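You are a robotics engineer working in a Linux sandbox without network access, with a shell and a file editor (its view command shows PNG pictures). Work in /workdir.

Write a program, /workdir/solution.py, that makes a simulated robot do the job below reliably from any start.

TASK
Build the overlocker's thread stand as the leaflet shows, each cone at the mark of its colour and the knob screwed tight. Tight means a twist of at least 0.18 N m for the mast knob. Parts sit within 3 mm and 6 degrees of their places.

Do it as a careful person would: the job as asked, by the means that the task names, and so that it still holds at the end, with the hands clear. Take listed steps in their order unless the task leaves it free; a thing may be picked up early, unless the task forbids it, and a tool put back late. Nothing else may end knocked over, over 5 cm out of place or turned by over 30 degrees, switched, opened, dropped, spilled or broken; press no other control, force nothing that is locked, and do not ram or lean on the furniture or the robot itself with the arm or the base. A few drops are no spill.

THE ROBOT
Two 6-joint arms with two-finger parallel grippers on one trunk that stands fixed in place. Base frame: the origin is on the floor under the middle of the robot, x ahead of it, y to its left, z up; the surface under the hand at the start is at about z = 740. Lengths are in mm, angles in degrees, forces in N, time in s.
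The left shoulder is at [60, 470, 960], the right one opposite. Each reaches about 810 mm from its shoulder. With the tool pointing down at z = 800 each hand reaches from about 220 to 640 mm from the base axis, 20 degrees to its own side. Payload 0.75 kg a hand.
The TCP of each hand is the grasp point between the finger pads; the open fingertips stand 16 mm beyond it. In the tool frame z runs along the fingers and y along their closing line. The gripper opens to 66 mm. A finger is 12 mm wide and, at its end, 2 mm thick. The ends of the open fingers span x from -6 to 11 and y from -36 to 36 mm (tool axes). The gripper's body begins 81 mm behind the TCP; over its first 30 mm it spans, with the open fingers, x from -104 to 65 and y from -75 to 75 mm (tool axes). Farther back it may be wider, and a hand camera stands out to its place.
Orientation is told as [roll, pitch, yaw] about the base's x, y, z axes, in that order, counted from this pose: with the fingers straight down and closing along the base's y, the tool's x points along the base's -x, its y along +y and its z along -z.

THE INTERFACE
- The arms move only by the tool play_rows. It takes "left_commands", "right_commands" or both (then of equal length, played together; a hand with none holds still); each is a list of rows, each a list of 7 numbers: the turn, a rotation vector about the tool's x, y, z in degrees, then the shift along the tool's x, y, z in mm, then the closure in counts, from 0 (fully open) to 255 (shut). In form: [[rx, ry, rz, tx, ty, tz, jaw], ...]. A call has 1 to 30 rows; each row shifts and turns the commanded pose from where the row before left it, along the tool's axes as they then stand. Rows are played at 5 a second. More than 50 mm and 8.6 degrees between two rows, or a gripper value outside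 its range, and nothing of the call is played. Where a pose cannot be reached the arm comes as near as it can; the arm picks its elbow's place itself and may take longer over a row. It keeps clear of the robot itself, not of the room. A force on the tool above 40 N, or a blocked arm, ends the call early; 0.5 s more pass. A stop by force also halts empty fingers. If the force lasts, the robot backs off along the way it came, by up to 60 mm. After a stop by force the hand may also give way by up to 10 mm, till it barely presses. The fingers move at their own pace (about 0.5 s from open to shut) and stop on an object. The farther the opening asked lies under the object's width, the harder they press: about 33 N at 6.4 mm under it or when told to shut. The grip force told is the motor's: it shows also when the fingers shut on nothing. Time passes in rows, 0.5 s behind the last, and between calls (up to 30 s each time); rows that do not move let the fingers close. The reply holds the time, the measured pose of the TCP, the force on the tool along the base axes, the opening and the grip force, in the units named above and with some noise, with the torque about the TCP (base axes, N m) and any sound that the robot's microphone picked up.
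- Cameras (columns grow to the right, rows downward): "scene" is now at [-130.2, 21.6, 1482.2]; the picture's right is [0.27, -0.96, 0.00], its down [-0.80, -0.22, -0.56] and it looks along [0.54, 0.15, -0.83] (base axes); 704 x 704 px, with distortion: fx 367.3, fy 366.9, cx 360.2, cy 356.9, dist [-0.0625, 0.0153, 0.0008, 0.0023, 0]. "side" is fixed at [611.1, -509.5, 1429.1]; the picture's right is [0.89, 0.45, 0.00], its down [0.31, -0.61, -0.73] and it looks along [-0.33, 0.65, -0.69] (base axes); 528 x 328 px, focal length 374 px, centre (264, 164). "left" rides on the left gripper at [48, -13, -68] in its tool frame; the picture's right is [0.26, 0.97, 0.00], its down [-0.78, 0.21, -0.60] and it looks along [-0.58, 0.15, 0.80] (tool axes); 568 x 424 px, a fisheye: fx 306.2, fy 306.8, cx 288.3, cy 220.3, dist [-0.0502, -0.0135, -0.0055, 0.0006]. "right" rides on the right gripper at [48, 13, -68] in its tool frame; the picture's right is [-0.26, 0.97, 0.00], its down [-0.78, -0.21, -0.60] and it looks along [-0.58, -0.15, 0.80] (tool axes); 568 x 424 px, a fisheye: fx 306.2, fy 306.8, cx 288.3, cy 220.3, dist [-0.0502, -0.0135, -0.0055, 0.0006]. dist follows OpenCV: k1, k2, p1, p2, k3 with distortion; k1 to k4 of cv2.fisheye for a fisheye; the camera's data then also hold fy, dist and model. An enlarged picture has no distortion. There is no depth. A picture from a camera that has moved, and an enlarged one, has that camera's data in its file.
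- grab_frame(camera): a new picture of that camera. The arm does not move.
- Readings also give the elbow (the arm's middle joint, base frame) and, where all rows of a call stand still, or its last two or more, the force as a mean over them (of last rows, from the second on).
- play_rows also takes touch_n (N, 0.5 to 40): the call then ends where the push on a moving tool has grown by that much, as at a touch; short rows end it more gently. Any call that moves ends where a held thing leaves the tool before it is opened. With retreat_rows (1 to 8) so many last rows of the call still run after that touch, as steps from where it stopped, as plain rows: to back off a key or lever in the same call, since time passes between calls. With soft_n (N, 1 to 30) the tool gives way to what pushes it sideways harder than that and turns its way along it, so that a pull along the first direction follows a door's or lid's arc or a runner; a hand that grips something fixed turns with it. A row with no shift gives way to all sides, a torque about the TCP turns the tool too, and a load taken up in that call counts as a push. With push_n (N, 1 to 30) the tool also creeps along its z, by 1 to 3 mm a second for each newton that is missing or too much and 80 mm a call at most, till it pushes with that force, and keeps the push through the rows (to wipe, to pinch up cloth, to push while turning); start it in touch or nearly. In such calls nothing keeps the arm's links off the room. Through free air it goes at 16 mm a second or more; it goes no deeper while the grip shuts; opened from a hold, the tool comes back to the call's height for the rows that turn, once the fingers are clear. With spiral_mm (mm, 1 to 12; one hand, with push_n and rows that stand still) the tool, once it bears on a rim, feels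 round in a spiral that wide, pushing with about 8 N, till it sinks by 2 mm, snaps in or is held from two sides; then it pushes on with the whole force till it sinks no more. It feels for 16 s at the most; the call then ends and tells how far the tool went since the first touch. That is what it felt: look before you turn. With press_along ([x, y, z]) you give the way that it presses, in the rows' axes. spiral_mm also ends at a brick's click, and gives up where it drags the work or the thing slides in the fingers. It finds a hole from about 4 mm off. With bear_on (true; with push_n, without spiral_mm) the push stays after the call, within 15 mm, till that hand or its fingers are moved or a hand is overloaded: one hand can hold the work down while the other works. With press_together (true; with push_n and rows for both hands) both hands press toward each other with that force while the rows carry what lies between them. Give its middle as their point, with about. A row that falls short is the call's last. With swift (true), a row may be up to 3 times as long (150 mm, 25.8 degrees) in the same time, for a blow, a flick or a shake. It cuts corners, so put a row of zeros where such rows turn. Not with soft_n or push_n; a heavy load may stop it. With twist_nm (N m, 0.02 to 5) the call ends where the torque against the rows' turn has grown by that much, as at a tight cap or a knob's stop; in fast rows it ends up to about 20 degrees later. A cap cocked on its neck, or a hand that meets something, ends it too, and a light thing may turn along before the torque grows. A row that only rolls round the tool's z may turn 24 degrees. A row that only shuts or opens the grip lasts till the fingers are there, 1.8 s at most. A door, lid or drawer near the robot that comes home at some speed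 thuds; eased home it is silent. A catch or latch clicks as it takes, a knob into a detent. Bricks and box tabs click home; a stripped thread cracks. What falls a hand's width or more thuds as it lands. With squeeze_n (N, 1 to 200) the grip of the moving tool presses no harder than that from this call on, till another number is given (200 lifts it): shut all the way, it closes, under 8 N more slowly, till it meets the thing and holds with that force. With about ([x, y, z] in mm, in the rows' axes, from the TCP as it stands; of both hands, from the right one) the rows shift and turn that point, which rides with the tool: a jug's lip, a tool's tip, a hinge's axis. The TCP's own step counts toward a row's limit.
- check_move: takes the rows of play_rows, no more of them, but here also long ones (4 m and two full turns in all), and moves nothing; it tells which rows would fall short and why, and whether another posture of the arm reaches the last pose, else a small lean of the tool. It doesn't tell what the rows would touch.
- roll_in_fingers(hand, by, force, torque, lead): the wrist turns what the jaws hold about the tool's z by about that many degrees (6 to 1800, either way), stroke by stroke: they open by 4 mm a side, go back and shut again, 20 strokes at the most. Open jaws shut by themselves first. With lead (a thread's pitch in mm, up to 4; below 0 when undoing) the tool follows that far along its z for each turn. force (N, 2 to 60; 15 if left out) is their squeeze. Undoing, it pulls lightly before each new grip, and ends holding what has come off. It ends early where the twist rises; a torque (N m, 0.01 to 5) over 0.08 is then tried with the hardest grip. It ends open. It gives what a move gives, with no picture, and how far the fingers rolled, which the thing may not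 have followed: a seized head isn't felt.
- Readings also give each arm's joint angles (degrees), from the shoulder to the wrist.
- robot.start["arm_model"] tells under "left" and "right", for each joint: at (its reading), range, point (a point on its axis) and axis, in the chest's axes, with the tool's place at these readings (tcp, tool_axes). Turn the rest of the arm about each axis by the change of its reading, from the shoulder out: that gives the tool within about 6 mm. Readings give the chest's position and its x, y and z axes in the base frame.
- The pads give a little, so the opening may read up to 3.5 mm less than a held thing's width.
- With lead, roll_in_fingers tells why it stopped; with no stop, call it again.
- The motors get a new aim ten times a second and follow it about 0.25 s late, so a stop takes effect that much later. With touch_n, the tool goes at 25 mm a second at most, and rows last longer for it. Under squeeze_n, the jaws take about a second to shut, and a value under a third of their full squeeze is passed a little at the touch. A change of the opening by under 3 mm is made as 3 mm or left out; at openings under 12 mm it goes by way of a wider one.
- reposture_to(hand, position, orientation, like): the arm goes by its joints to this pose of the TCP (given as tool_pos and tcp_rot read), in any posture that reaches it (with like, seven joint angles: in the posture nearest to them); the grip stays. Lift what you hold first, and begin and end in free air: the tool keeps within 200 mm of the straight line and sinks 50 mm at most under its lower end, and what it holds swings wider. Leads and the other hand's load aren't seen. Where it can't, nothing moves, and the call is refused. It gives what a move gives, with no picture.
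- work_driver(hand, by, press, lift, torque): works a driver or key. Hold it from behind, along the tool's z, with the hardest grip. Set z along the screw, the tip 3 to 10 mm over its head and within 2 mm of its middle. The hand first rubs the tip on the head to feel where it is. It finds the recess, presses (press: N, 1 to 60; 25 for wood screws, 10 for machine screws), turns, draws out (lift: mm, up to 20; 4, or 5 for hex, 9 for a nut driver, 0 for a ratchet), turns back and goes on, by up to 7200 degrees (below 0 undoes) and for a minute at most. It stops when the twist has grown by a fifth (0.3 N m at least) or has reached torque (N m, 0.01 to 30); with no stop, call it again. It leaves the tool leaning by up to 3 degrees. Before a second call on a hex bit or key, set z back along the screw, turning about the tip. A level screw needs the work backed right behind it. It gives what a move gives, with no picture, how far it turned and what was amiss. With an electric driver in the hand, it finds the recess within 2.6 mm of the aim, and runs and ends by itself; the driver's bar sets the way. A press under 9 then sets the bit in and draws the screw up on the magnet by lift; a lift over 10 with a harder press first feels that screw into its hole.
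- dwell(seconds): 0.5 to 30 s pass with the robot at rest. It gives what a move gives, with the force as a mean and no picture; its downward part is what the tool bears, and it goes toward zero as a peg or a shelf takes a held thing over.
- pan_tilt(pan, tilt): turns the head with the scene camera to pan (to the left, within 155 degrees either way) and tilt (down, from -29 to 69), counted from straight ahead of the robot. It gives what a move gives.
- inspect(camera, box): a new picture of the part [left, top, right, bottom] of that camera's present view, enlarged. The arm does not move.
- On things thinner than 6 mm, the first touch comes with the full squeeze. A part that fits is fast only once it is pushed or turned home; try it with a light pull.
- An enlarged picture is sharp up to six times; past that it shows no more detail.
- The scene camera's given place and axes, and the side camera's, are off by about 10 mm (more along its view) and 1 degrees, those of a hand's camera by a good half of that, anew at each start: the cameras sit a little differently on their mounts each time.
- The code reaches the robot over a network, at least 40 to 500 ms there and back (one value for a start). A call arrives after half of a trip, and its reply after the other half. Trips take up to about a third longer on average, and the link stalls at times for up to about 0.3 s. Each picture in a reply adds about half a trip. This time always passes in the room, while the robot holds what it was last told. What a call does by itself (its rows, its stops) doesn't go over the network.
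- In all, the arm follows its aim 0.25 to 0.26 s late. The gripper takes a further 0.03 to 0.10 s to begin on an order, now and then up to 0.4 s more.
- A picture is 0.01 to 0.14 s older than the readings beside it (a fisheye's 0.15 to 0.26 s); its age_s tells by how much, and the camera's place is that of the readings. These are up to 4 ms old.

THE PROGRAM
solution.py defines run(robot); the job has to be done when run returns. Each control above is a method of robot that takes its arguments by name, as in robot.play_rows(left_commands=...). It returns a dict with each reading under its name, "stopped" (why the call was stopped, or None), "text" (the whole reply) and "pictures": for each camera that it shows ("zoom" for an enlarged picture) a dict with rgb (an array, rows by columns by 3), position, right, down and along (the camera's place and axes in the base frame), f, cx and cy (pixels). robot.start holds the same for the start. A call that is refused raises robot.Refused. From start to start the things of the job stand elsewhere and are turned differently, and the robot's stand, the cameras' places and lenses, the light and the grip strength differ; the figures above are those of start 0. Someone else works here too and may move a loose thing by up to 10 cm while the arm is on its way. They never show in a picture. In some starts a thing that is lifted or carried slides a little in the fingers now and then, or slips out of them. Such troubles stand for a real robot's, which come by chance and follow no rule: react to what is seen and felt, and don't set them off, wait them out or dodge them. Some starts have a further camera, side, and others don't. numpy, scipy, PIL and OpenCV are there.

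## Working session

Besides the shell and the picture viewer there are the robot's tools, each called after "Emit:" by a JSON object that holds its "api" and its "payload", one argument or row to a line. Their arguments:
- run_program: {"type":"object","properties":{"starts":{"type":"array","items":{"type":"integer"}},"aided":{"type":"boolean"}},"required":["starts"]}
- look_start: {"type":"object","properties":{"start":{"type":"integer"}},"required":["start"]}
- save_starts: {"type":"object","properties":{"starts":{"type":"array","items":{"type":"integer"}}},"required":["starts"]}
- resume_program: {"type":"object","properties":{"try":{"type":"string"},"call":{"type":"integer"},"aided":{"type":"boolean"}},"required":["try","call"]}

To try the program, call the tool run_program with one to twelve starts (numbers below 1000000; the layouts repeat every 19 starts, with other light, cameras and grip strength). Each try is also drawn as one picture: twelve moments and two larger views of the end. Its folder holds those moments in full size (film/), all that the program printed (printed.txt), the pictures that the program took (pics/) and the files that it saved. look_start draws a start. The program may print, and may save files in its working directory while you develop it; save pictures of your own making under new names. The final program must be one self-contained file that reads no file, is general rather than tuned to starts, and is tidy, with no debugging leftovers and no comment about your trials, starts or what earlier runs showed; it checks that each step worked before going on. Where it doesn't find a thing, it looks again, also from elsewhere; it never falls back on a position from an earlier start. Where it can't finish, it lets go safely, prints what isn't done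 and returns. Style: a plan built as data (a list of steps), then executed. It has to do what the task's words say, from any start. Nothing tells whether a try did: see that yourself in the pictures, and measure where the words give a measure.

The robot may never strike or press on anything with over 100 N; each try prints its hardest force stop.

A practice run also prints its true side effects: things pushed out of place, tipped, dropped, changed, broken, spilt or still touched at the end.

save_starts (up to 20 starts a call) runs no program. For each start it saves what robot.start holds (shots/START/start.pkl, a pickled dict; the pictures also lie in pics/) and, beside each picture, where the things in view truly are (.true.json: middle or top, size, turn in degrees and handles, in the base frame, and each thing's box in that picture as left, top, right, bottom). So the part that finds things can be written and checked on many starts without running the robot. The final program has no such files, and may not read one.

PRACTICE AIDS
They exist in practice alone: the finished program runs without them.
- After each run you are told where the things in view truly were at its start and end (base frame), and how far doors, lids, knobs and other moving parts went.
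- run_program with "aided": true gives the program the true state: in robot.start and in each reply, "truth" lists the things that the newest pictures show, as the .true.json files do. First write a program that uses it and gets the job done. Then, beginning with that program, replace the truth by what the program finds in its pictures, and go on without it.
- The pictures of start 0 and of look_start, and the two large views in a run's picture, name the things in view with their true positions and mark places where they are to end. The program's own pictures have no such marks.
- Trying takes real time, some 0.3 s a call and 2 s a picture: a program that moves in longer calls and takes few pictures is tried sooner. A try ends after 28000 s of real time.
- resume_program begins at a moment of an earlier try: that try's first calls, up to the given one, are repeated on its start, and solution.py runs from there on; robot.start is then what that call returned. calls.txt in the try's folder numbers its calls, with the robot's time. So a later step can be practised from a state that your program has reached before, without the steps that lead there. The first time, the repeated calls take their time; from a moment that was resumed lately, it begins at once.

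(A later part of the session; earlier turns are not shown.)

Emit:
{"api": "run_program", "payload": {
  "starts": [187,188,189,190,191,192,193,194,195,196,197,198],
  "aided": true
}}

```text
start 187: the program ran to its end; ended at 794 s after 428 calls; force stops 1, the hardest at 40 N; side effects: none; picture: runs/029_start187/film.png
truly, at the start (base frame, mm): foam pad middle [293.0, 11.0, 753.0], turned -125.0 degrees; centring insert middle [298.0, -159.0, 769.0], turned 40.0 degrees; yellow overlock cone middle [464.0, 415.0, 801.0], turned -13.0 degrees; foam pad middle [506.0, -108.0, 752.0], turned 18.0 degrees; centring insert middle [395.0, -201.0, 765.0], turned -164.0 degrees; green overlock cone middle [266.0, 494.0, 801.0], turned -174.0 degrees; foam pad middle [353.0, -71.0, 753.0], turned -173.0 degrees; centring insert middle [217.0, -10.0, 769.0], turned -90.0 degrees; red overlock cone middle [379.0, 548.0, 801.0], turned -15.0 degrees; foam pad middle [450.0, -27.0, 753.0], turned 89.0 degrees; centring insert middle [217.0, -95.0, 769.0], turned -90.0 degrees; blue overlock cone middle [347.0, 445.0, 801.0], turned -90.0 degrees; square mast middle [302.0, 204.0, 765.0], turned 177.0 degrees; thread guide bar middle [230.0, 205.0, 765.0], turned -90.0 degrees; mast knob middle [247.0, 425.0, 759.0], turned -90.0 degrees; thread stand base middle [407.0, 205.0, 791.0], turned -90.0 degrees
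truly, at the end (base frame, mm): foam pad middle [407.0, 328.0, 767.0], turned -169.0 degrees; centring insert middle [298.0, -159.0, 769.0], turned 40.0 degrees; yellow overlock cone middle [464.0, 415.0, 801.0], turned -13.0 degrees; foam pad middle [409.0, 90.0, 789.0], turned -1.0 degrees; centring insert middle [395.0, -201.0, 765.0], turned -164.0 degrees; green overlock cone middle [266.0, 494.0, 801.0], turned -174.0 degrees; foam pad middle [406.0, 253.0, 767.0], turned -55.0 degrees; centring insert middle [217.0, -10.0, 769.0], turned -90.0 degrees; red overlock cone middle [379.0, 548.0, 801.0], turned -15.0 degrees; foam pad middle [407.0, 157.0, 767.0], turned -136.0 degrees; centring insert middle [217.0, -95.0, 769.0], turned -90.0 degrees; blue overlock cone middle [347.0, 445.0, 801.0], turned -90.0 degrees; square mast middle [302.0, 204.0, 765.0], turned 178.0 degrees; thread guide bar middle [230.0, 205.0, 765.0], turned -90.0 degrees; mast knob middle [247.0, 425.0, 759.0], turned -90.0 degrees; thread stand base middle [407.0, 205.0, 791.0], turned -90.0 degrees
the foam pad could not be fitted

start 188: the program ran to its end; ended at 1024 s after 621 calls; force stops 0; side effects: none; picture: runs/029_start188/film.png
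truly, at the start (base frame, mm): foam pad middle [512.0, 70.0, 753.0], turned -90.0 degrees; centring insert middle [322.0, 131.0, 769.0], turned -80.0 degrees; yellow overlock cone middle [481.0, 543.0, 801.0], turned 109.0 degrees; foam pad middle [568.0, -35.0, 750.0], turned 170.0 degrees; centring insert middle [345.0, -23.0, 769.0], turned 95.0 degrees; green overlock cone middle [400.0, 672.0, 801.0], turned -4.0 degrees; foam pad middle [418.0, 87.0, 753.0], turned -6.0 degrees; centring insert middle [347.0, -102.0, 765.0], turned -7.0 degrees; red overlock cone middle [492.0, 640.0, 801.0], turned -90.0 degrees; foam pad middle [475.0, -91.0, 752.0], turned 133.0 degrees; centring insert middle [267.0, 5.0, 769.0], turned -90.0 degrees; blue overlock cone middle [397.0, 545.0, 801.0], turned -90.0 degrees; square mast middle [352.0, 304.0, 765.0], turned 178.0 degrees; thread guide bar middle [280.0, 305.0, 765.0], turned -90.0 degrees; mast knob middle [312.0, 599.0, 759.0], turned 160.0 degrees; thread stand base middle [457.0, 305.0, 791.0], turned -90.0 degrees
truly, at the end (base frame, mm): foam pad middle [458.0, 353.0, 767.0], turned 1.0 degrees; centring insert middle [457.0, 428.0, 792.0], turned -20.0 degrees; yellow overlock cone middle [458.0, 428.0, 824.0], turned 108.0 degrees; foam pad middle [457.0, 182.0, 767.0], turned 164.0 degrees; centring insert middle [457.0, 256.0, 792.0], turned 94.0 degrees; green overlock cone middle [457.0, 353.0, 824.0], turned -65.0 degrees; foam pad middle [457.0, 428.0, 767.0], turned 155.0 degrees; centring insert middle [457.0, 182.0, 792.0], turned 156.0 degrees; red overlock cone middle [456.0, 256.0, 824.0], turned -150.0 degrees; foam pad middle [457.0, 257.0, 767.0], turned -18.0 degrees; centring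 insert middle [457.0, 353.0, 792.0], turned -105.0 degrees; blue overlock cone middle [457.0, 183.0, 824.0], turned -166.0 degrees; square mast middle [457.0, 305.0, 869.0], turned 3.0 degrees; thread guide bar middle [457.0, 305.0, 959.0], turned -93.0 degrees; mast knob middle [457.0, 305.0, 975.0], turned 17.0 degrees; thread stand board middle [392.0, 305.0, 749.0], turned -90.0 degrees
truly, parts that move: white sample box left lid wing turns from 90 (shut) to 0 (open) degrees: 0 at the start, 0 to 0 on the way, 0 at the end

start 189: the program ran to its end; ended at 830 s after 550 calls; force stops 0; side effects: none; picture: runs/029_start189/film.png
truly, at the start (base frame, mm): foam pad middle [483.0, 0.0, 753.0], turned -176.0 degrees; centring insert middle [292.0, 40.0, 769.0], turned -90.0 degrees; yellow overlock cone middle [441.0, 462.0, 801.0], turned -95.0 degrees; foam pad middle [439.0, -118.0, 753.0], turned -42.0 degrees; centring insert middle [292.0, -45.0, 769.0], turned -90.0 degrees; green overlock cone middle [271.0, 614.0, 801.0], turned 60.0 degrees; foam pad middle [364.0, 12.0, 753.0], turned 147.0 degrees; centring insert middle [217.0, 40.0, 769.0], turned -90.0 degrees; red overlock cone middle [476.0, 596.0, 801.0], turned 169.0 degrees; foam pad middle [320.0, -122.0, 753.0], turned -47.0 degrees; centring insert middle [217.0, -45.0, 769.0], turned -90.0 degrees; blue overlock cone middle [344.0, 513.0, 801.0], turned 95.0 degrees; square mast middle [302.0, 254.0, 765.0], turned 178.0 degrees; thread guide bar middle [230.0, 255.0, 765.0], turned -90.0 degrees; mast knob middle [247.0, 475.0, 759.0], turned -90.0 degrees; thread stand board middle [342.0, 255.0, 749.0], turned -90.0 degrees
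truly, at the end (base frame, mm): foam pad middle [407.0, 304.0, 767.0], turned -62.0 degrees; centring insert middle [407.0, 303.0, 792.0], turned -74.0 degrees; yellow overlock cone middle [407.0, 378.0, 824.0], turned -154.0 degrees; foam pad middle [407.0, 132.0, 767.0], turned -101.0 degrees; centring insert middle [407.0, 132.0, 792.0], turned -75.0 degrees; green overlock cone middle [407.0, 303.0, 824.0], turned -30.0 degrees; foam pad middle [408.0, 378.0, 767.0], turned 73.0 degrees; centring insert middle [407.0, 378.0, 792.0], turned -105.0 degrees; red overlock cone middle [406.0, 207.0, 824.0], turned 125.0 degrees; foam pad middle [407.0, 207.0, 767.0], turned 104.0 degrees; centring insert middle [407.0, 207.0, 792.0], turned -134.0 degrees; blue overlock cone middle [407.0, 132.0, 824.0], turned 21.0 degrees; square mast middle [407.0, 255.0, 869.0], turned 2.0 degrees; thread guide bar middle [407.0, 255.0, 959.0], turned -91.0 degrees; mast knob middle [407.0, 255.0, 975.0], turned -21.0 degrees; thread stand base middle [407.0, 255.0, 791.0], turned -90.0 degrees
truly, parts that move: white sample box left lid wing turns from 90 (shut) to 0 (open) degrees: 0 at the start, 0 to 0 on the way, 0 at the end

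start 190: the program ran to its end; ended at 982 s after 540 calls; force stops 0; side effects: none; picture: runs/029_start190/film.png
truly, at the start (base frame, mm): foam pad middle [462.0, -30.0, 753.0], turned -90.0 degrees; centring insert middle [292.0, -10.0, 769.0], turned -90.0 degrees; yellow overlock cone middle [442.0, 445.0, 801.0], turned -90.0 degrees; foam pad middle [483.0, -140.0, 753.0], turned 6.0 degrees; centring insert middle [414.0, -202.0, 765.0], turned -104.0 degrees; green overlock cone middle [354.0, 675.0, 764.0], turned 173.0 degrees; foam pad middle [375.0, -30.0, 753.0], turned -90.0 degrees; centring insert middle [217.0, -10.0, 769.0], turned -90.0 degrees; red overlock cone middle [446.0, 583.0, 801.0], turned 79.0 degrees; foam pad middle [375.0, -120.0, 753.0], turned -90.0 degrees; centring insert middle [280.0, -139.0, 769.0], turned -130.0 degrees; blue overlock cone middle [347.0, 445.0, 801.0], turned -90.0 degrees; square mast middle [302.0, 204.0, 765.0], turned 177.0 degrees; thread guide bar middle [230.0, 205.0, 765.0], turned -90.0 degrees; mast knob middle [309.0, 374.0, 759.0], turned 54.0 degrees; thread stand base middle [407.0, 205.0, 791.0], turned -90.0 degrees
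truly, at the end (base frame, mm): foam pad middle [407.0, 253.0, 767.0], turned 34.0 degrees; centring insert middle [407.0, 253.0, 792.0], turned -47.0 degrees; yellow overlock cone middle [407.0, 329.0, 824.0], turned -149.0 degrees; foam pad middle [407.0, 82.0, 767.0], turned 79.0 degrees; centring insert middle [407.0, 82.0, 792.0], turned 30.0 degrees; green overlock cone middle [407.0, 254.0, 824.0], turned 104.0 degrees; foam pad middle [407.0, 328.0, 767.0], turned 15.0 degrees; centring insert middle [407.0, 329.0, 792.0], turned -119.0 degrees; red overlock cone middle [406.0, 157.0, 824.0], turned 20.0 degrees; foam pad middle [408.0, 157.0, 767.0], turned -104.0 degrees; centring insert middle [407.0, 157.0, 792.0], turned -145.0 degrees; blue overlock cone middle [407.0, 82.0, 824.0], turned -150.0 degrees; square mast middle [407.0, 205.0, 869.0], turned 3.0 degrees; thread guide bar middle [407.0, 205.0, 959.0], turned -93.0 degrees; mast knob middle [407.0, 205.0, 975.0], turned -71.0 degrees; thread stand base middle [407.0, 205.0, 791.0], turned -90.0 degrees

start 191: the program ran to its end; ended at 1033 s after 600 calls; force stops 0; side effects: none; picture: runs/029_start191/film.png
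truly, at the start (base frame, mm): foam pad middle [512.0, -80.0, 753.0], turned -90.0 degrees; centring insert middle [346.0, -224.0, 769.0], turned 86.0 degrees; yellow overlock cone middle [472.0, 395.0, 801.0], turned 177.0 degrees; foam pad middle [567.0, -160.0, 750.0], turned -37.0 degrees; centring insert middle [326.0, 3.0, 769.0], turned -5.0 degrees; green overlock cone middle [323.0, 471.0, 801.0], turned -77.0 degrees; foam pad middle [432.0, -245.0, 751.0], turned -92.0 degrees; centring insert middle [354.0, -115.0, 769.0], turned 148.0 degrees; red overlock cone middle [526.0, 505.0, 801.0], turned -173.0 degrees; foam pad middle [433.0, -163.0, 753.0], turned -123.0 degrees; centring insert middle [267.0, -145.0, 769.0], turned -90.0 degrees; blue overlock cone middle [397.0, 395.0, 801.0], turned -90.0 degrees; square mast middle [352.0, 154.0, 765.0], turned 178.0 degrees; thread guide bar middle [280.0, 155.0, 765.0], turned -90.0 degrees; mast knob middle [297.0, 375.0, 759.0], turned -90.0 degrees; thread stand board middle [392.0, 155.0, 749.0], turned -90.0 degrees
truly, at the end (base frame, mm): foam pad middle [457.0, 278.0, 767.0], turned -30.0 degrees; centring insert middle [457.0, 31.0, 792.0], turned -34.0 degrees; yellow overlock cone middle [458.0, 277.0, 824.0], turned 162.0 degrees; foam pad middle [457.0, 32.0, 767.0], turned 55.0 degrees; centring insert middle [457.0, 278.0, 792.0], turned 25.0 degrees; green overlock cone middle [456.0, 202.0, 824.0], turned -135.0 degrees; foam pad middle [457.0, 106.0, 767.0], turned 90.0 degrees; centring insert middle [457.0, 107.0, 792.0], turned 74.0 degrees; red overlock cone middle [457.0, 106.0, 824.0], turned 143.0 degrees; foam pad middle [457.0, 203.0, 767.0], turned 119.0 degrees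; centring insert middle [457.0, 202.0, 792.0], turned 77.0 degrees; blue overlock cone middle [456.0, 31.0, 824.0], turned 165.0 degrees; square mast middle [457.0, 155.0, 869.0], turned 4.0 degrees; thread guide bar middle [457.0, 155.0, 959.0], turned -92.0 degrees; mast knob middle [457.0, 155.0, 975.0], turned -97.0 degrees; thread stand board middle [392.0, 155.0, 749.0], turned -90.0 degrees

start 192: the program ran to its end; ended at 864 s after 563 calls; force stops 0; side effects: none; picture: runs/029_start192/film.png
truly, at the start (base frame, mm): foam pad middle [462.0, -30.0, 753.0], turned -90.0 degrees; centring insert middle [352.0, -198.0, 766.0], turned -39.0 degrees; yellow overlock cone middle [486.0, 490.0, 801.0], turned 179.0 degrees; foam pad middle [422.0, -104.0, 753.0], turned 13.0 degrees; centring insert middle [332.0, -106.0, 769.0], turned 33.0 degrees; green overlock cone middle [276.0, 676.0, 763.0], turned -12.0 degrees; foam pad middle [375.0, -30.0, 753.0], turned -90.0 degrees; centring insert middle [253.0, 1.0, 769.0], turned -64.0 degrees; red overlock cone middle [393.0, 551.0, 801.0], turned 37.0 degrees; foam pad middle [432.0, -199.0, 750.0], turned 14.0 degrees; centring insert middle [217.0, -95.0, 769.0], turned -90.0 degrees; blue overlock cone middle [287.0, 492.0, 801.0], turned 126.0 degrees; square mast middle [302.0, 204.0, 765.0], turned 177.0 degrees; thread guide bar middle [230.0, 205.0, 765.0], turned -90.0 degrees; mast knob middle [247.0, 425.0, 759.0], turned -90.0 degrees; thread stand board middle [342.0, 205.0, 749.0], turned -90.0 degrees
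truly, at the end (base frame, mm): foam pad middle [406.0, 253.0, 767.0], turned 34.0 degrees; centring insert middle [406.0, 82.0, 792.0], turned 93.0 degrees; yellow overlock cone middle [407.0, 328.0, 824.0], turned 150.0 degrees; foam pad middle [407.0, 157.0, 767.0], turned -19.0 degrees; centring insert middle [406.0, 157.0, 792.0], turned 2.0 degrees; green overlock cone middle [407.0, 252.0, 824.0], turned -15.0 degrees; foam pad middle [407.0, 327.0, 767.0], turned -90.0 degrees; centring insert middle [407.0, 328.0, 792.0], turned -48.0 degrees; red overlock cone middle [405.0, 158.0, 824.0], turned -24.0 degrees; foam pad middle [407.0, 82.0, 767.0], turned -136.0 degrees; centring insert middle [407.0, 253.0, 792.0], turned 164.0 degrees; blue overlock cone middle [406.0, 81.0, 824.0], turned 69.0 degrees; square mast middle [407.0, 205.0, 869.0], turned 3.0 degrees; thread guide bar middle [407.0, 205.0, 959.0], turned -92.0 degrees; mast knob middle [407.0, 205.0, 975.0], turned -112.0 degrees; ribbon reel middle [567.0, -510.0, 749.0], turned -75.0 degrees

start 193: the program ran to its end; ended at 853 s after 536 calls; force stops 0; side effects: none; picture: runs/029_start193/film.png
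truly, at the start (base frame, mm): foam pad middle [462.0, 70.0, 753.0], turned -90.0 degrees; centring insert middle [324.0, 161.0, 769.0], turned 88.0 degrees; yellow overlock cone middle [428.0, 552.0, 801.0], turned -157.0 degrees; foam pad middle [455.0, -65.0, 753.0], turned 83.0 degrees; centring insert middle [286.0, -36.0, 769.0], turned 91.0 degrees; green overlock cone middle [347.0, 640.0, 801.0], turned -90.0 degrees; foam pad middle [375.0, 70.0, 753.0], turned -90.0 degrees; centring insert middle [217.0, 90.0, 769.0], turned -90.0 degrees; red overlock cone middle [554.0, 764.0, 763.0], turned -33.0 degrees; foam pad middle [363.0, -59.0, 753.0], turned -134.0 degrees; centring insert middle [217.0, 5.0, 769.0], turned -90.0 degrees; blue overlock cone middle [347.0, 545.0, 801.0], turned -90.0 degrees; square mast middle [302.0, 304.0, 765.0], turned 176.0 degrees; thread guide bar middle [230.0, 305.0, 765.0], turned -90.0 degrees; mast knob middle [319.0, 452.0, 759.0], turned -42.0 degrees; thread stand base middle [407.0, 305.0, 791.0], turned -90.0 degrees
truly, at the end (base frame, mm): foam pad middle [407.0, 353.0, 767.0], turned 135.0 degrees; centring insert middle [408.0, 428.0, 792.0], turned 103.0 degrees; yellow overlock cone middle [408.0, 428.0, 824.0], turned 173.0 degrees; foam pad middle [407.0, 181.0, 767.0], turned -75.0 degrees; centring insert middle [407.0, 181.0, 792.0], turned 90.0 degrees; green overlock cone middle [408.0, 352.0, 824.0], turned 150.0 degrees; foam pad middle [407.0, 428.0, 767.0], turned 29.0 degrees; centring insert middle [406.0, 353.0, 792.0], turned -150.0 degrees; red overlock cone middle [406.0, 257.0, 824.0], turned -30.0 degrees; foam pad middle [407.0, 257.0, 767.0], turned -13.0 degrees; centring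 insert middle [407.0, 257.0, 792.0], turned -135.0 degrees; blue overlock cone middle [407.0, 182.0, 824.0], turned -165.0 degrees; square mast middle [407.0, 305.0, 869.0], turned 2.0 degrees; thread guide bar middle [407.0, 305.0, 959.0], turned -93.0 degrees; mast knob middle [407.0, 305.0, 975.0], turned 105.0 degrees; thread stand base middle [407.0, 305.0, 791.0], turned -90.0 degrees
truly, parts that move: white sample box left lid wing turns from 90 (shut) to 0 (open) degrees: 0 at the start, 0 to 0 on the way, 0 at the end

start 194: the program ran to its end; ended at 890 s after 572 calls; force stops 0; side effects: none; picture: runs/029_start194/film.png
truly, at the start (base frame, mm): foam pad middle [509.0, -72.0, 753.0], turned -146.0 degrees; centring insert middle [410.0, -86.0, 769.0], turned -97.0 degrees; yellow overlock cone middle [492.0, 395.0, 801.0], turned -90.0 degrees; foam pad middle [561.0, -193.0, 751.0], turned -5.0 degrees; centring insert middle [334.0, -192.0, 769.0], turned -153.0 degrees; green overlock cone middle [356.0, 482.0, 801.0], turned -175.0 degrees; foam pad middle [454.0, -244.0, 751.0], turned -75.0 degrees; centring insert middle [267.0, -60.0, 769.0], turned -90.0 degrees; red overlock cone middle [506.0, 508.0, 801.0], turned -163.0 degrees; foam pad middle [425.0, -170.0, 753.0], turned -90.0 degrees; centring insert middle [330.0, -82.0, 769.0], turned -162.0 degrees; blue overlock cone middle [417.0, 405.0, 801.0], turned 82.0 degrees; square mast middle [352.0, 154.0, 765.0], turned 178.0 degrees; thread guide bar middle [280.0, 155.0, 765.0], turned -90.0 degrees; mast knob middle [333.0, 302.0, 759.0], turned -72.0 degrees; thread stand board middle [392.0, 155.0, 749.0], turned -90.0 degrees
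truly, at the end (base frame, mm): foam pad middle [457.0, 277.0, 767.0], turned -90.0 degrees; centring insert middle [457.0, 106.0, 792.0], turned -170.0 degrees; yellow overlock cone middle [457.0, 277.0, 824.0], turned -90.0 degrees; foam pad middle [457.0, 32.0, 767.0], turned 102.0 degrees; centring insert middle [457.0, 31.0, 792.0], turned -3.0 degrees; green overlock cone middle [457.0, 201.0, 824.0], turned 154.0 degrees; foam pad middle [457.0, 107.0, 767.0], turned -77.0 degrees; centring insert middle [457.0, 278.0, 792.0], turned -75.0 degrees; red overlock cone middle [457.0, 106.0, 824.0], turned 155.0 degrees; foam pad middle [457.0, 203.0, 767.0], turned -59.0 degrees; centring insert middle [457.0, 202.0, 792.0], turned 172.0 degrees; blue overlock cone middle [456.0, 30.0, 824.0], turned 82.0 degrees; square mast middle [457.0, 155.0, 869.0], turned 4.0 degrees; thread guide bar middle [457.0, 155.0, 959.0], turned -92.0 degrees; mast knob middle [457.0, 155.0, 975.0], turned -123.0 degrees; thread stand board middle [392.0, 155.0, 749.0], turned -90.0 degrees

start 195: the program ran to its end; ended at 907 s after 576 calls; force stops 0; side effects: none; picture: runs/029_start195/film.png
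truly, at the start (base frame, mm): foam pad middle [462.0, -30.0, 753.0], turned -90.0 degrees; centring insert middle [287.0, -200.0, 765.0], turned -38.0 degrees; yellow overlock cone middle [457.0, 416.0, 801.0], turned 76.0 degrees; foam pad middle [463.0, -180.0, 753.0], turned -15.0 degrees; centring insert middle [283.0, -31.0, 769.0], turned 104.0 degrees; green overlock cone middle [361.0, 563.0, 801.0], turned 163.0 degrees; foam pad middle [367.0, -48.0, 753.0], turned 54.0 degrees; centring insert middle [217.0, -10.0, 769.0], turned -90.0 degrees; red overlock cone middle [473.0, 545.0, 801.0], turned -15.0 degrees; foam pad middle [368.0, -180.0, 753.0], turned 76.0 degrees; centring insert middle [250.0, -97.0, 769.0], turned -168.0 degrees; blue overlock cone middle [347.0, 445.0, 801.0], turned -90.0 degrees; square mast middle [302.0, 204.0, 765.0], turned 178.0 degrees; thread guide bar middle [230.0, 205.0, 765.0], turned -90.0 degrees; mast knob middle [285.0, 470.0, 759.0], turned -12.0 degrees; thread stand base middle [407.0, 205.0, 791.0], turned -90.0 degrees
truly, at the end (base frame, mm): foam pad middle [407.0, 252.0, 767.0], turned 45.0 degrees; centring insert middle [407.0, 82.0, 792.0], turned 111.0 degrees; yellow overlock cone middle [407.0, 327.0, 824.0], turned 17.0 degrees; foam pad middle [407.0, 82.0, 767.0], turned -75.0 degrees; centring insert middle [407.0, 327.0, 792.0], turned 89.0 degrees; green overlock cone middle [407.0, 254.0, 824.0], turned 104.0 degrees; foam pad middle [407.0, 327.0, 767.0], turned 158.0 degrees; centring insert middle [407.0, 253.0, 792.0], turned -135.0 degrees; red overlock cone middle [407.0, 157.0, 824.0], turned -74.0 degrees; foam pad middle [407.0, 157.0, 767.0], turned 0.0 degrees; centring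 insert middle [407.0, 157.0, 792.0], turned -123.0 degrees; blue overlock cone middle [408.0, 82.0, 824.0], turned -149.0 degrees; square mast middle [407.0, 205.0, 869.0], turned 2.0 degrees; thread guide bar middle [407.0, 205.0, 959.0], turned -94.0 degrees; mast knob middle [407.0, 205.0, 975.0], turned 176.0 degrees; thread stand base middle [407.0, 205.0, 791.0], turned -90.0 degrees

start 196: the program ran to its end; ended at 949 s after 573 calls; force stops 0; side effects: none; picture: runs/029_start196/film.png
truly, at the start (base frame, mm): foam pad middle [462.0, 70.0, 753.0], turned -90.0 degrees; centring insert middle [304.0, 141.0, 769.0], turned 14.0 degrees; yellow overlock cone middle [442.0, 545.0, 801.0], turned -90.0 degrees; foam pad middle [510.0, -22.0, 751.0], turned -136.0 degrees; centring insert middle [306.0, 40.0, 769.0], turned 177.0 degrees; green overlock cone middle [400.0, 684.0, 801.0], turned 148.0 degrees; foam pad middle [375.0, 70.0, 753.0], turned -90.0 degrees; centring insert middle [303.0, -64.0, 769.0], turned 56.0 degrees; red overlock cone middle [593.0, 655.0, 764.0], turned 108.0 degrees; foam pad middle [409.0, -28.0, 753.0], turned -157.0 degrees; centring insert middle [217.0, 5.0, 769.0], turned -90.0 degrees; blue overlock cone middle [367.0, 591.0, 801.0], turned 79.0 degrees; square mast middle [302.0, 304.0, 765.0], turned 177.0 degrees; thread guide bar middle [230.0, 305.0, 765.0], turned -90.0 degrees; mast knob middle [279.0, 476.0, 759.0], turned 51.0 degrees; thread stand base middle [407.0, 305.0, 791.0], turned -90.0 degrees
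truly, at the end (base frame, mm): foam pad middle [407.0, 353.0, 767.0], turned 135.0 degrees; centring insert middle [407.0, 428.0, 792.0], turned 104.0 degrees; yellow overlock cone middle [408.0, 428.0, 824.0], turned -46.0 degrees; foam pad middle [407.0, 182.0, 767.0], turned -14.0 degrees; centring insert middle [407.0, 257.0, 792.0], turned 175.0 degrees; green overlock cone middle [407.0, 352.0, 824.0], turned 72.0 degrees; foam pad middle [407.0, 428.0, 767.0], turned -106.0 degrees; centring insert middle [407.0, 181.0, 792.0], turned 70.0 degrees; red overlock cone middle [407.0, 256.0, 824.0], turned 135.0 degrees; foam pad middle [407.0, 257.0, 767.0], turned 55.0 degrees; centring insert middle [407.0, 353.0, 792.0], turned -156.0 degrees; blue overlock cone middle [406.0, 181.0, 824.0], turned -12.0 degrees; square mast middle [407.0, 305.0, 869.0], turned 3.0 degrees; thread guide bar middle [407.0, 305.0, 959.0], turned -93.0 degrees; mast knob middle [407.0, 305.0, 975.0], turned -26.0 degrees; thread stand base middle [407.0, 305.0, 791.0], turned -90.0 degrees
truly, parts that move: white sample box left lid wing turns from 90 (shut) to 0 (open) degrees: 0 at the start, 0 to 0 on the way, 0 at the end

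start 197: the program ran to its end; ended at 937 s after 565 calls; force stops 0; side effects: none; picture: runs/029_start197/film.png
truly, at the start (base frame, mm): foam pad middle [458.0, -65.0, 753.0], turned 19.0 degrees; centring insert middle [305.0, -128.0, 769.0], turned 119.0 degrees; yellow overlock cone middle [384.0, 390.0, 801.0], turned 115.0 degrees; foam pad middle [508.0, -193.0, 752.0], turned 40.0 degrees; centring insert middle [294.0, -234.0, 769.0], turned 124.0 degrees; green overlock cone middle [291.0, 529.0, 801.0], turned 91.0 degrees; foam pad middle [375.0, -80.0, 753.0], turned -90.0 degrees; centring insert middle [278.0, -25.0, 769.0], turned 170.0 degrees; red overlock cone middle [465.0, 527.0, 801.0], turned 170.0 degrees; foam pad middle [375.0, -170.0, 753.0], turned -90.0 degrees; centring insert middle [374.0, -252.0, 765.0], turned -36.0 degrees; blue overlock cone middle [283.0, 361.0, 801.0], turned -151.0 degrees; square mast middle [302.0, 154.0, 765.0], turned 178.0 degrees; thread guide bar middle [230.0, 155.0, 765.0], turned -90.0 degrees; mast knob middle [258.0, 458.0, 759.0], turned 30.0 degrees; thread stand base middle [407.0, 155.0, 791.0], turned -90.0 degrees
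truly, at the end (base frame, mm): foam pad middle [407.0, 203.0, 767.0], turned 169.0 degrees; centring insert middle [406.0, 203.0, 792.0], turned 103.0 degrees; yellow overlock cone middle [407.0, 278.0, 824.0], turned 105.0 degrees; foam pad middle [407.0, 31.0, 767.0], turned 149.0 degrees; centring insert middle [406.0, 107.0, 792.0], turned -60.0 degrees; green overlock cone middle [406.0, 202.0, 824.0], turned 30.0 degrees; foam pad middle [407.0, 277.0, 767.0], turned 92.0 degrees; centring insert middle [407.0, 278.0, 792.0], turned -171.0 degrees; red overlock cone middle [406.0, 108.0, 824.0], turned 113.0 degrees; foam pad middle [407.0, 107.0, 767.0], turned 151.0 degrees; centring insert middle [407.0, 31.0, 792.0], turned 109.0 degrees; blue overlock cone middle [407.0, 32.0, 824.0], turned -105.0 degrees; square mast middle [407.0, 155.0, 869.0], turned 3.0 degrees; thread guide bar middle [407.0, 155.0, 959.0], turned -93.0 degrees; mast knob middle [407.0, 155.0, 975.0], turned -128.0 degrees; ribbon reel middle [567.0, -560.0, 749.0], turned -75.0 degrees

start 198: the program ran to its end; ended at 842 s after 553 calls; force stops 0; side effects: none; picture: runs/029_start198/film.png
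truly, at the start (base frame, mm): foam pad middle [307.0, -148.0, 751.0], turned -81.0 degrees; centring insert middle [308.0, 24.0, 769.0], turned -46.0 degrees; yellow overlock cone middle [476.0, 466.0, 801.0], turned 75.0 degrees; foam pad middle [509.0, -137.0, 753.0], turned 138.0 degrees; centring insert middle [318.0, -70.0, 769.0], turned 119.0 degrees; green overlock cone middle [337.0, 638.0, 801.0], turned 168.0 degrees; foam pad middle [425.0, -39.0, 753.0], turned 180.0 degrees; centring insert middle [358.0, 105.0, 769.0], turned 119.0 degrees; red overlock cone middle [573.0, 732.0, 763.0], turned -15.0 degrees; foam pad middle [406.0, -114.0, 753.0], turned 171.0 degrees; centring insert middle [492.0, 28.0, 769.0], turned -105.0 degrees; blue overlock cone middle [390.0, 548.0, 801.0], turned 67.0 degrees; square mast middle [352.0, 254.0, 765.0], turned 176.0 degrees; thread guide bar middle [280.0, 255.0, 765.0], turned -90.0 degrees; mast knob middle [310.0, 503.0, 759.0], turned -57.0 degrees; thread stand board middle [392.0, 255.0, 749.0], turned -90.0 degrees
truly, at the end (base frame, mm): foam pad middle [457.0, 303.0, 767.0], turned 121.0 degrees; centring insert middle [457.0, 303.0, 792.0], turned -46.0 degrees; yellow overlock cone middle [458.0, 377.0, 824.0], turned 31.0 degrees; foam pad middle [457.0, 132.0, 767.0], turned 166.0 degrees; centring insert middle [458.0, 206.0, 792.0], turned 119.0 degrees; green overlock cone middle [456.0, 303.0, 824.0], turned 93.0 degrees; foam pad middle [458.0, 378.0, 767.0], turned 15.0 degrees; centring insert middle [457.0, 377.0, 792.0], turned -179.0 degrees; red overlock cone middle [457.0, 207.0, 824.0], turned -58.0 degrees; foam pad middle [458.0, 207.0, 767.0], turned 115.0 degrees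; centring insert middle [458.0, 132.0, 792.0], turned -150.0 degrees; blue overlock cone middle [457.0, 132.0, 824.0], turned -8.0 degrees; square mast middle [457.0, 255.0, 869.0], turned 3.0 degrees; thread guide bar middle [457.0, 255.0, 959.0], turned -93.0 degrees; mast knob middle [457.0, 255.0, 975.0], turned 82.0 degrees; thread stand board middle [392.0, 255.0, 749.0], turned -90.0 degrees
truly, parts that move: white sample box left lid wing turns from 90 (shut) to 0 (open) degrees: 0 at the start, 0 to 0 on the way, 0 at the end
```

```bash
cd /workdir/dev; python3 rep.py 029 | head -80; python3 t47.py 029 | tail -60
```

```text
== 029_start187 108 45 44 ['794 cpu 51.54']
   s3 t318 STOP the force on the tool passed | s3 t418x9 confirm False foam pad | s3 t604x9 foam pad: it is not to be found | s3 t789 GAVE UP the foam pad could not be fitted
== 029_start188 134 45 80 82 38 40 38 39 37 36 35 35 48 95 169 ['1024 cpu 65.59']
   
== 029_start189 116 36 38 37 42 33 36 32 35 34 32 35 41 30 188 ['830 cpu 61.28']
   s0 t97 cone:LOST | s14 t675 picked False knob
== 029_start190 112 58 41 60 56 38 36 44 44 80 41 39 50 41 166 ['982 cpu 59.38']
   s0 t143 insert:LOST | s9 t567 picked False green cone | s14 t816 picked False knob
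== 029_start191 146 78 78 53 40 43 39 41 39 37 35 39 70 42 180 ['1033 cpu 79.61']
   s14 t853 picked False knob
== 029_start192 94 47 37 52 40 34 31 38 35 71 34 43 43 30 170 ['864 cpu 57.60']
   s14 t695 picked False knob | s14 t839 STOP the held thing left the tool
== 029_start193 120 45 40 41 32 34 33 30 30 34 71 38 49 32 164 ['853 cpu 63.84']
   s0 t134 picked False foam pad | s14 t691 picked False knob
== 029_start194 140 71 65 59 39 32 33 39 37 29 32 33 42 31 144 ['890 cpu 67.16']
   s0 t102 bar:LOST | s14 t864 STOP the held thing left the tool
== 029_start195 96 50 70 75 40 33 34 48 39 37 33 38 54 30 157 ['907 cpu 62.76']
   s0 t134 insert:LOST | s8 t522 picked False yellow cone | s14 t754 picked False knob
== 029_start196 166 49 42 40 34 38 35 32 33 33 75 40 59 34 169 ['949 cpu 69.03']
   s0 t172 foam pad: the fingers did not get to the foam pad | s0 t184 picked False foam pad | s12 t685 picked False mast | s14 t781 picked False knob
== 029_start197 184 41 62 47 38 35 44 36 33 38 36 34 43 31 166 ['937 cpu 91.17']
   s0 t103 insert:LOST | s14 t909 STOP the held thing left the tool
== 029_start198 107 40 41 69 29 31 32 29 30 33 72 39 44 28 154 ['842 cpu 55.18']
   s14 t692 picked False knob
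side left n 39 first-try 0.69 mean tries 1.3 failed 0 z of success 61.6
side right n 10 first-try 0.3 mean tries 2.5 failed 2 z of success 60.7
w 40 n 8 first-try 0.75 mean tries 1.5 failed 0 z of success 62.1
w 42 n 41 first-try 0.59 mean tries 1.6 failed 2 z of success 61.3
tilt ('left', 0) n 6 first-try 0.67 mean tries 1.3 failed 0 z of success 63.1
tilt ('left', 10) n 3 first-try 0.67 mean tries 1.3 failed 0 z of success 60.8
tilt ('left', 20) n 21 first-try 0.71 mean tries 1.3 failed 0 z of success 61.2
tilt ('left', 30) n 6 first-try 0.67 mean tries 1.3 failed 0 z of success 62.0
tilt ('left', 40) n 3 first-try 0.67 mean tries 1.3 failed 0 z of success 60.9
tilt ('right', 30) n 9 first-try 0.22 mean tries 2.7 failed 2 z of success 60.7
tilt ('right', 40) n 1 first-try 1.0 mean tries 1.0 failed 0 z of success 61.2
left success at [-0.1  0.1 61.6] [0.4 0.4 2.4]
right success at [ 0.1 -0.7 60.7] [0.5 0.2 1.4]
187 right 30 42.0 0 [-0.5 -1.3 65.5] [-0.7 -1.2 63.9]
187 right 30 43.2 0 [ 0.5 -0.3 67. ] [ 0.1 0. 64.4]
188 left 20 43.0 1 [ 0.9 0.2 66.5] [-0.1 -0.4 56. ]
188 left 20 43.2 1 [ 0.4 -0.4 66.4] [-0.4 0. 57. ]
189 left 0 43.4 1 [-0.9 1. 70.1] [ 0.8 -0.3 63. ]
189 left 30 42.3 1 [ 0.1 0.4 65.3] [ 0.6 -0.1 59.1]
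189 left 20 43.4 1 [ 0.5 -0.3 66.1] [-0.2 0.4 56.6]
190 left 20 42.9 1 [-0.4 0.6 65.9] [-0.7 0.1 59.6]
190 right 30 42.9 1 [-0.5 1.8 69.3] [-0.6 -0.9 61. ]
191 left 10 42.1 1 [ 0.2 -0.4 65.5] [ 0.3 0.1 59.9]
192 left 20 42.2 1 [ 0.3 -0.7 67.4] [-0.5 -0.2 62.9]
192 right 30 41.0 1 [-0.4 -0.1 67.3] [ 0.9 0.3 67.2] [ 0.2 -0.8 67. ] [ 1.2 -0.9 57.6]
194 left 0 41.6 1 [ 0.7 -0.9 68.4] [-0.5 -0.3 62.5]
194 right 30 42.4 1 [ 0.2 -0.5 67.6] [ 0.4 -0.7 66. ] [ 0.2 -0.6 59.7]
195 right 30 43.4 1 [ 0.7 -1. 69.2] [-0.9 -1.4 68.8] [ 1.  0.3 68.5] [-0.5 -0.9 69. ] [ 0.4 1. 67. ] [-0. -0.6 61.2]
196 left 20 42.9 1 [ 0. -0.2 65.1] [-0.3 0.2 56.6]
196 left 40 42.0 1 [ 0.5 -0.6 67.3] [-0.2 0.2 56.4]
197 left 30 43.5 1 [-0.2 0.4 67. ] [-0.1 0.3 57.9]
197 right 30 42.0 1 [ 0. -0.5 67.9] [ 1.6 -0.6 69.8] [-0.1 -0.8 61.2]
```

```bash
cd /workdir; wc -l src/*.py; cat src/j_job.py
```

```text
  115 src/a_geom.py
  236 src/b_vision.py
  196 src/c_shapes.py
  200 src/d_arm.py
   96 src/e_calib.py
  116 src/f_scene.py
  256 src/g_parts.py
  244 src/h_cell.py
  369 src/i_handling.py
  253 src/j_job.py
 2081 total
# ---------------------------------------------------------------- the job

STROKE, PLAY = 160.0, 8.3
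SNUG, TIGHT = 0.2, 0.3
CLEAR_OF_KNOB = 48.0
STOCK = [*CONES.values(), KNOBS, *[PADS] * 4, BARS, *[INSERTS] * 4, MASTS]


@dataclass
class Step:
    """A part goes down by depth to its place, y along the stand and z over its base.

    It has found its way in once it is test deep, and is to end within slack of its place.
    """

    kind: Kind
    y: float
    z: float
    depth: float
    test: float = 8.0
    slack: float = 3.0


BAR_STEP = Step(BARS, 0, 190, 23, 17, 8)


def plan_for(colours):
    """The leaflet's steps, for the colours of the marks at the spindles."""
    return ([Step(PADS, y, 0, SPINDLE_TOP) for y in SPINDLES]
            + [Step(INSERTS, y, PAD.height, SPINDLE_TOP - PAD.height) for y in SPINDLES]
            + [Step(CONES[colour], y, PAD.height, SPINDLE_TOP - PAD.height) for y, colour in zip(SPINDLES, colours)]
            + [Step(MASTS, 0, 0, SOCKET_TOP), BAR_STEP, Step(KNOBS, 0, 202, 11, 5.5)])


class Fitter(Handler):
    """Carries out the steps of the plan."""

    def __init__(self, cell):
        super().__init__(cell)
        self.bar = next(part for part in self.scene.parts if part.kind is BARS)
        self.lean = np.zeros(3)

    def place(self, step):
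        return self.scene.base @ shift((0, step.y, step.z))

    def off_place(self, part, step):
        """Where a part is, seen from the step's place."""
        return (inv(self.place(step)) @ (part.holder.T @ part.held if part.holder else part.T))[:3, 3]

    def on_stud(self, part, step):
        x, y, z = self.off_place(part, step)
        return part.kind is KNOBS and np.hypot(x, y) < 9 and abs(z) < step.depth + 5

    def advance(self, step):
        """Takes the step's part one leg on; True once it is in its place."""
        loose = self.cell.survey(step.kind)
        if self.on_stud(loose[0], step):
            return self.tighten(loose[0], step)
        leg = self.choose(loose, step)
        if not leg:
            self.drag(min(loose, key=lambda part: len(part.failed)))
            return False
        part, arm, hold, via = leg
        if not self.reach(arm, part, hold):
            return False
        self.take(arm, part, part.kind.squeeze)
        if part.kind is MASTS and via is None:
            self.measure(arm)
        self.lift(arm, step)
        part.failed = ()
        if via is not None:
            self.set_down(arm, via)
            return False
        self.mate(arm, lambda: self.place(step) @ shift(self.lean), step.depth, step.test)
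        if step.kind is KNOBS:
            arm.roll(STROKE, 15, twist_nm=SNUG)
            self.release(arm)
            return False
        self.seat(arm, self.lined_up(arm, self.place(step)))
        self.release(arm)
        return self.confirm(part, step, arm)

    def choose(self, loose, step):
        """One of the loose parts, and the arm, the hold and the stopover for its next leg; or None."""
        for part in sorted(loose, key=lambda part: (size(self.off_place(part, step)[:2]) > 35,
                                                    size(part.middle - self.arms[0].shoulder))):
            leg = self.plan(part, self.place(step), step.depth + 14)
            if leg:
                return part, *leg
        return None

    def lift(self, arm, step):
        """Lifts the load off the table, or out of its place."""
        foot = self.off_place(arm.load, step)
        rise = step.depth + 14 - foot[2] if size(foot[:2]) < 20 else min(35, OVERHEAD - arm.T[2, 3])
        if rise > 0:
            self.carry(arm, shift(rise * Z) @ arm.T, 12, free=False)

    def measure(self, arm):
        """Also measures, for the knob, how far the mast's top leans in the play of its socket."""
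        view = super().measure(arm)
        if arm.load.kind is KNOBS:
            seen = self.sight(arm, self.bar, self.place(BAR_STEP), view)
            self.lean = gap(self.place(BAR_STEP), seen.T)[3:] * (1, 1, 0) * seen.good(0.7)
        return view

    def tighten(self, knob, step):
        """Turns the knob down its thread, stroke by stroke, until it is down and stands up to a firm twist."""
        arm = min(self.arms, key=lambda arm: size(knob.middle - arm.shoulder))
        over = arm.ik(shift(28 * Z) @ self.place(step) @ KNOBS.grips[0], care=0)
        self.cell.move(arm, np.r_[over[:5], arm.joints[5]], CLEAR_OF_KNOB)
        arm.rest()
        resisted, restarts = False, 0
        for _ in range(18):
            self.locate_knob(arm, knob, step)
            if resisted and self.off_place(knob, step)[2] > 4 and restarts < 2:
                restarts += 1
                self.regrip(arm, knob, step, STROKE, 15)
                arm.roll(-STROKE, 15)
            else:
                self.regrip(arm, knob, step, -STROKE, 200 if resisted else 15)
                if resisted and "torque" in (arm.roll(70 - STROKE, 2, twist_nm=TIGHT) or ""):
                    return self.square_up(arm, step)
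            resisted = arm.roll(STROKE, 15, twist_nm=SNUG)
            arm.rest(CLEAR_OF_KNOB, 3)
            self.let_go(arm)
        raise Setback("it does not come tight")

    def locate_knob(self, arm, knob, step):
        seen = self.sight(arm, knob, self.place(step) @ shift(np.clip(self.off_place(knob, step)[2], 0, 6) * Z))
        if not seen.good(0.55, 12):
            knob.sure = 0
            raise Setback("it is not on its stud")
        knob.T = self.place(step) @ shift(np.clip(gap(self.place(step), seen.T)[3:], (-6, -6, 0), (6, 6, 7)))

    def regrip(self, arm, knob, step, turn, squeeze):
        """Turns the open fingers to the start of a stroke, and shuts them on the knob again."""
        arm.roll(turn, 23.5)
        upright = swing(arm.T[:3, 2], -Z) @ arm.T[:3, :3]
        for _ in range(3):
            if arm.settle(pose(upright, at(knob.T, KNOBS.grips[0][:3, 3])), 1.5, 3, slack=2) < 3:
                break
        self.take(arm, knob, squeeze)
        self.right_mast(arm, step, 1.8)

    def right_mast(self, arm, step, tolerance):
        """Sets the mast upright by the knob."""
        goal = self.place(step) @ shift(min(self.off_place(arm.load, step)[2], 6) * Z)
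        arm.settle(self.lined_up(arm, goal), tolerance, 2, arm.load.held[:3, 3], slack=4, learn=False)

    def square_up(self, arm, step):
        """Turns the mast and the bar back from the end of their play, lets go, and checks how they stand."""
        knob = arm.load
        arm.roll(arm.q[5] * arm.sense - PLAY, 2)
        self.right_mast(arm, step, 0.9)
        self.release(arm)
        arm.rest()
        bar = self.sight(arm, self.bar, self.place(BAR_STEP))
        askew = bar.good() and abs(gap(self.place(BAR_STEP), bar.T)[2]) > 5
        return not askew and self.confirm(knob, step, arm)

    def sight(self, arm, part, T, view=None):
        """Fits a part that should sit on the stand at T, or on a leaning mast near it, to a picture."""
        if view is None:
            view = self.cell.picture(arm)
            self.cell.sight_stand(arm, view)
        self.cell.mask(arm, view, part)
        starts = [T @ pose(rot(turn * Z)) for turn in (range(-10, 7, 2) if part.kind is BARS else (0,))]
        if part.kind in (BARS, KNOBS):
            shifts = grid(span(7, 1), span(7, 1), (0,))
            T = max((best_shift(view, part.shape.outline, start, shifts, 2.5) for start in starts), key=merit).T
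        seen = fit([view], part.shape.outline, T, (2, 2, 3, 2, 2, 3), 10, noise=0.7)
        return seen if looks_like(view, self.cell.whites[arm], part.kind, seen.T) else Fit(T)

    def confirm(self, part, step, arm=None):
        """Looks, if need be from several sides, whether the part sits in its place."""
        tried = []
        for _ in range(3):
            arm = arm or self.cell.look_at(at(self.place(step), part.shape.middle), 240, tried)
            if arm:
                arm.rest()
                seen = self.sight(arm, part, self.place(step))
                off = gap(self.place(step), seen.T)
                part.sure = 2 * seen.good(0.7 if part.kind is MASTS else 0.6)
                part.placed = part.sure > 0 and size(off[3:5]) < step.slack and abs(off[5]) < 3 and size(off[:2]) < 5
                if part.sure:
                    part.T = self.place(step) if part.placed else seen.T
                if part.placed:
                    break
            arm = None
        return part.placed

    def recover(self, step):
        """Frees the hands after a setback; True if the step's part has come to sit in its place."""
        for arm in self.arms:
            arm.bias = np.zeros(6)
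            arm.rest()
            if not self.holds(arm):
                self.back_off(arm)
            elif self.on_stud(arm.load, step):
                self.release(arm)
            else:
                with suppress(Setback):
                    self.lift(arm, step)
                self.put_away(arm)
        lost = [part for part in self.scene.known() if part.kind is step.kind and not part.sure]
        return step.kind is not KNOBS and any(size(self.off_place(part, step)[:2]) < 20 and self.confirm(part, step)
                                              for part in lost)

    def perform(self, step):
        """Works at a step until its part is seen in its place."""
        action = self.advance
        for _ in range(20):
            try:
                if action(step):
                    return
                action = self.advance
            except Setback as setback:
                print(f"{step.kind.name}: {setback}")
                action = self.recover
        raise Setback(f"the {step.kind.name} could not be fitted")

    def clear_hands(self):
        """Lets go of whatever is still held, on the nearest ground, and takes both hands away."""
        for arm in self.arms:
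            with suppress(Setback):
                if self.holds(arm):
                    self.put_away(arm)
            with suppress(Setback):
                if self.holds(arm):
                    self.lower_until_touch(arm)
                    self.release(arm)
            with suppress(Setback):
                self.back_off(arm)
                self.cell.park(arm)


def run(robot):
    cell = Cell(robot)
    try:
        cell.prepare(STOCK)
    except Setback as setback:
        print(f"Nothing is built: {setback}.")
        return
    fitter, plan = Fitter(cell), plan_for(cell.scene.colours)
    try:
        while plan:
            fitter.perform(plan[0])
            plan.pop(0)
        print("The thread stand is built and its knob is tight.")
    except Setback as setback:
        print(f"Stopped: {setback}. Not fitted: {', '.join(step.kind.name for step in plan)}.")
    fitter.clear_hands()
```

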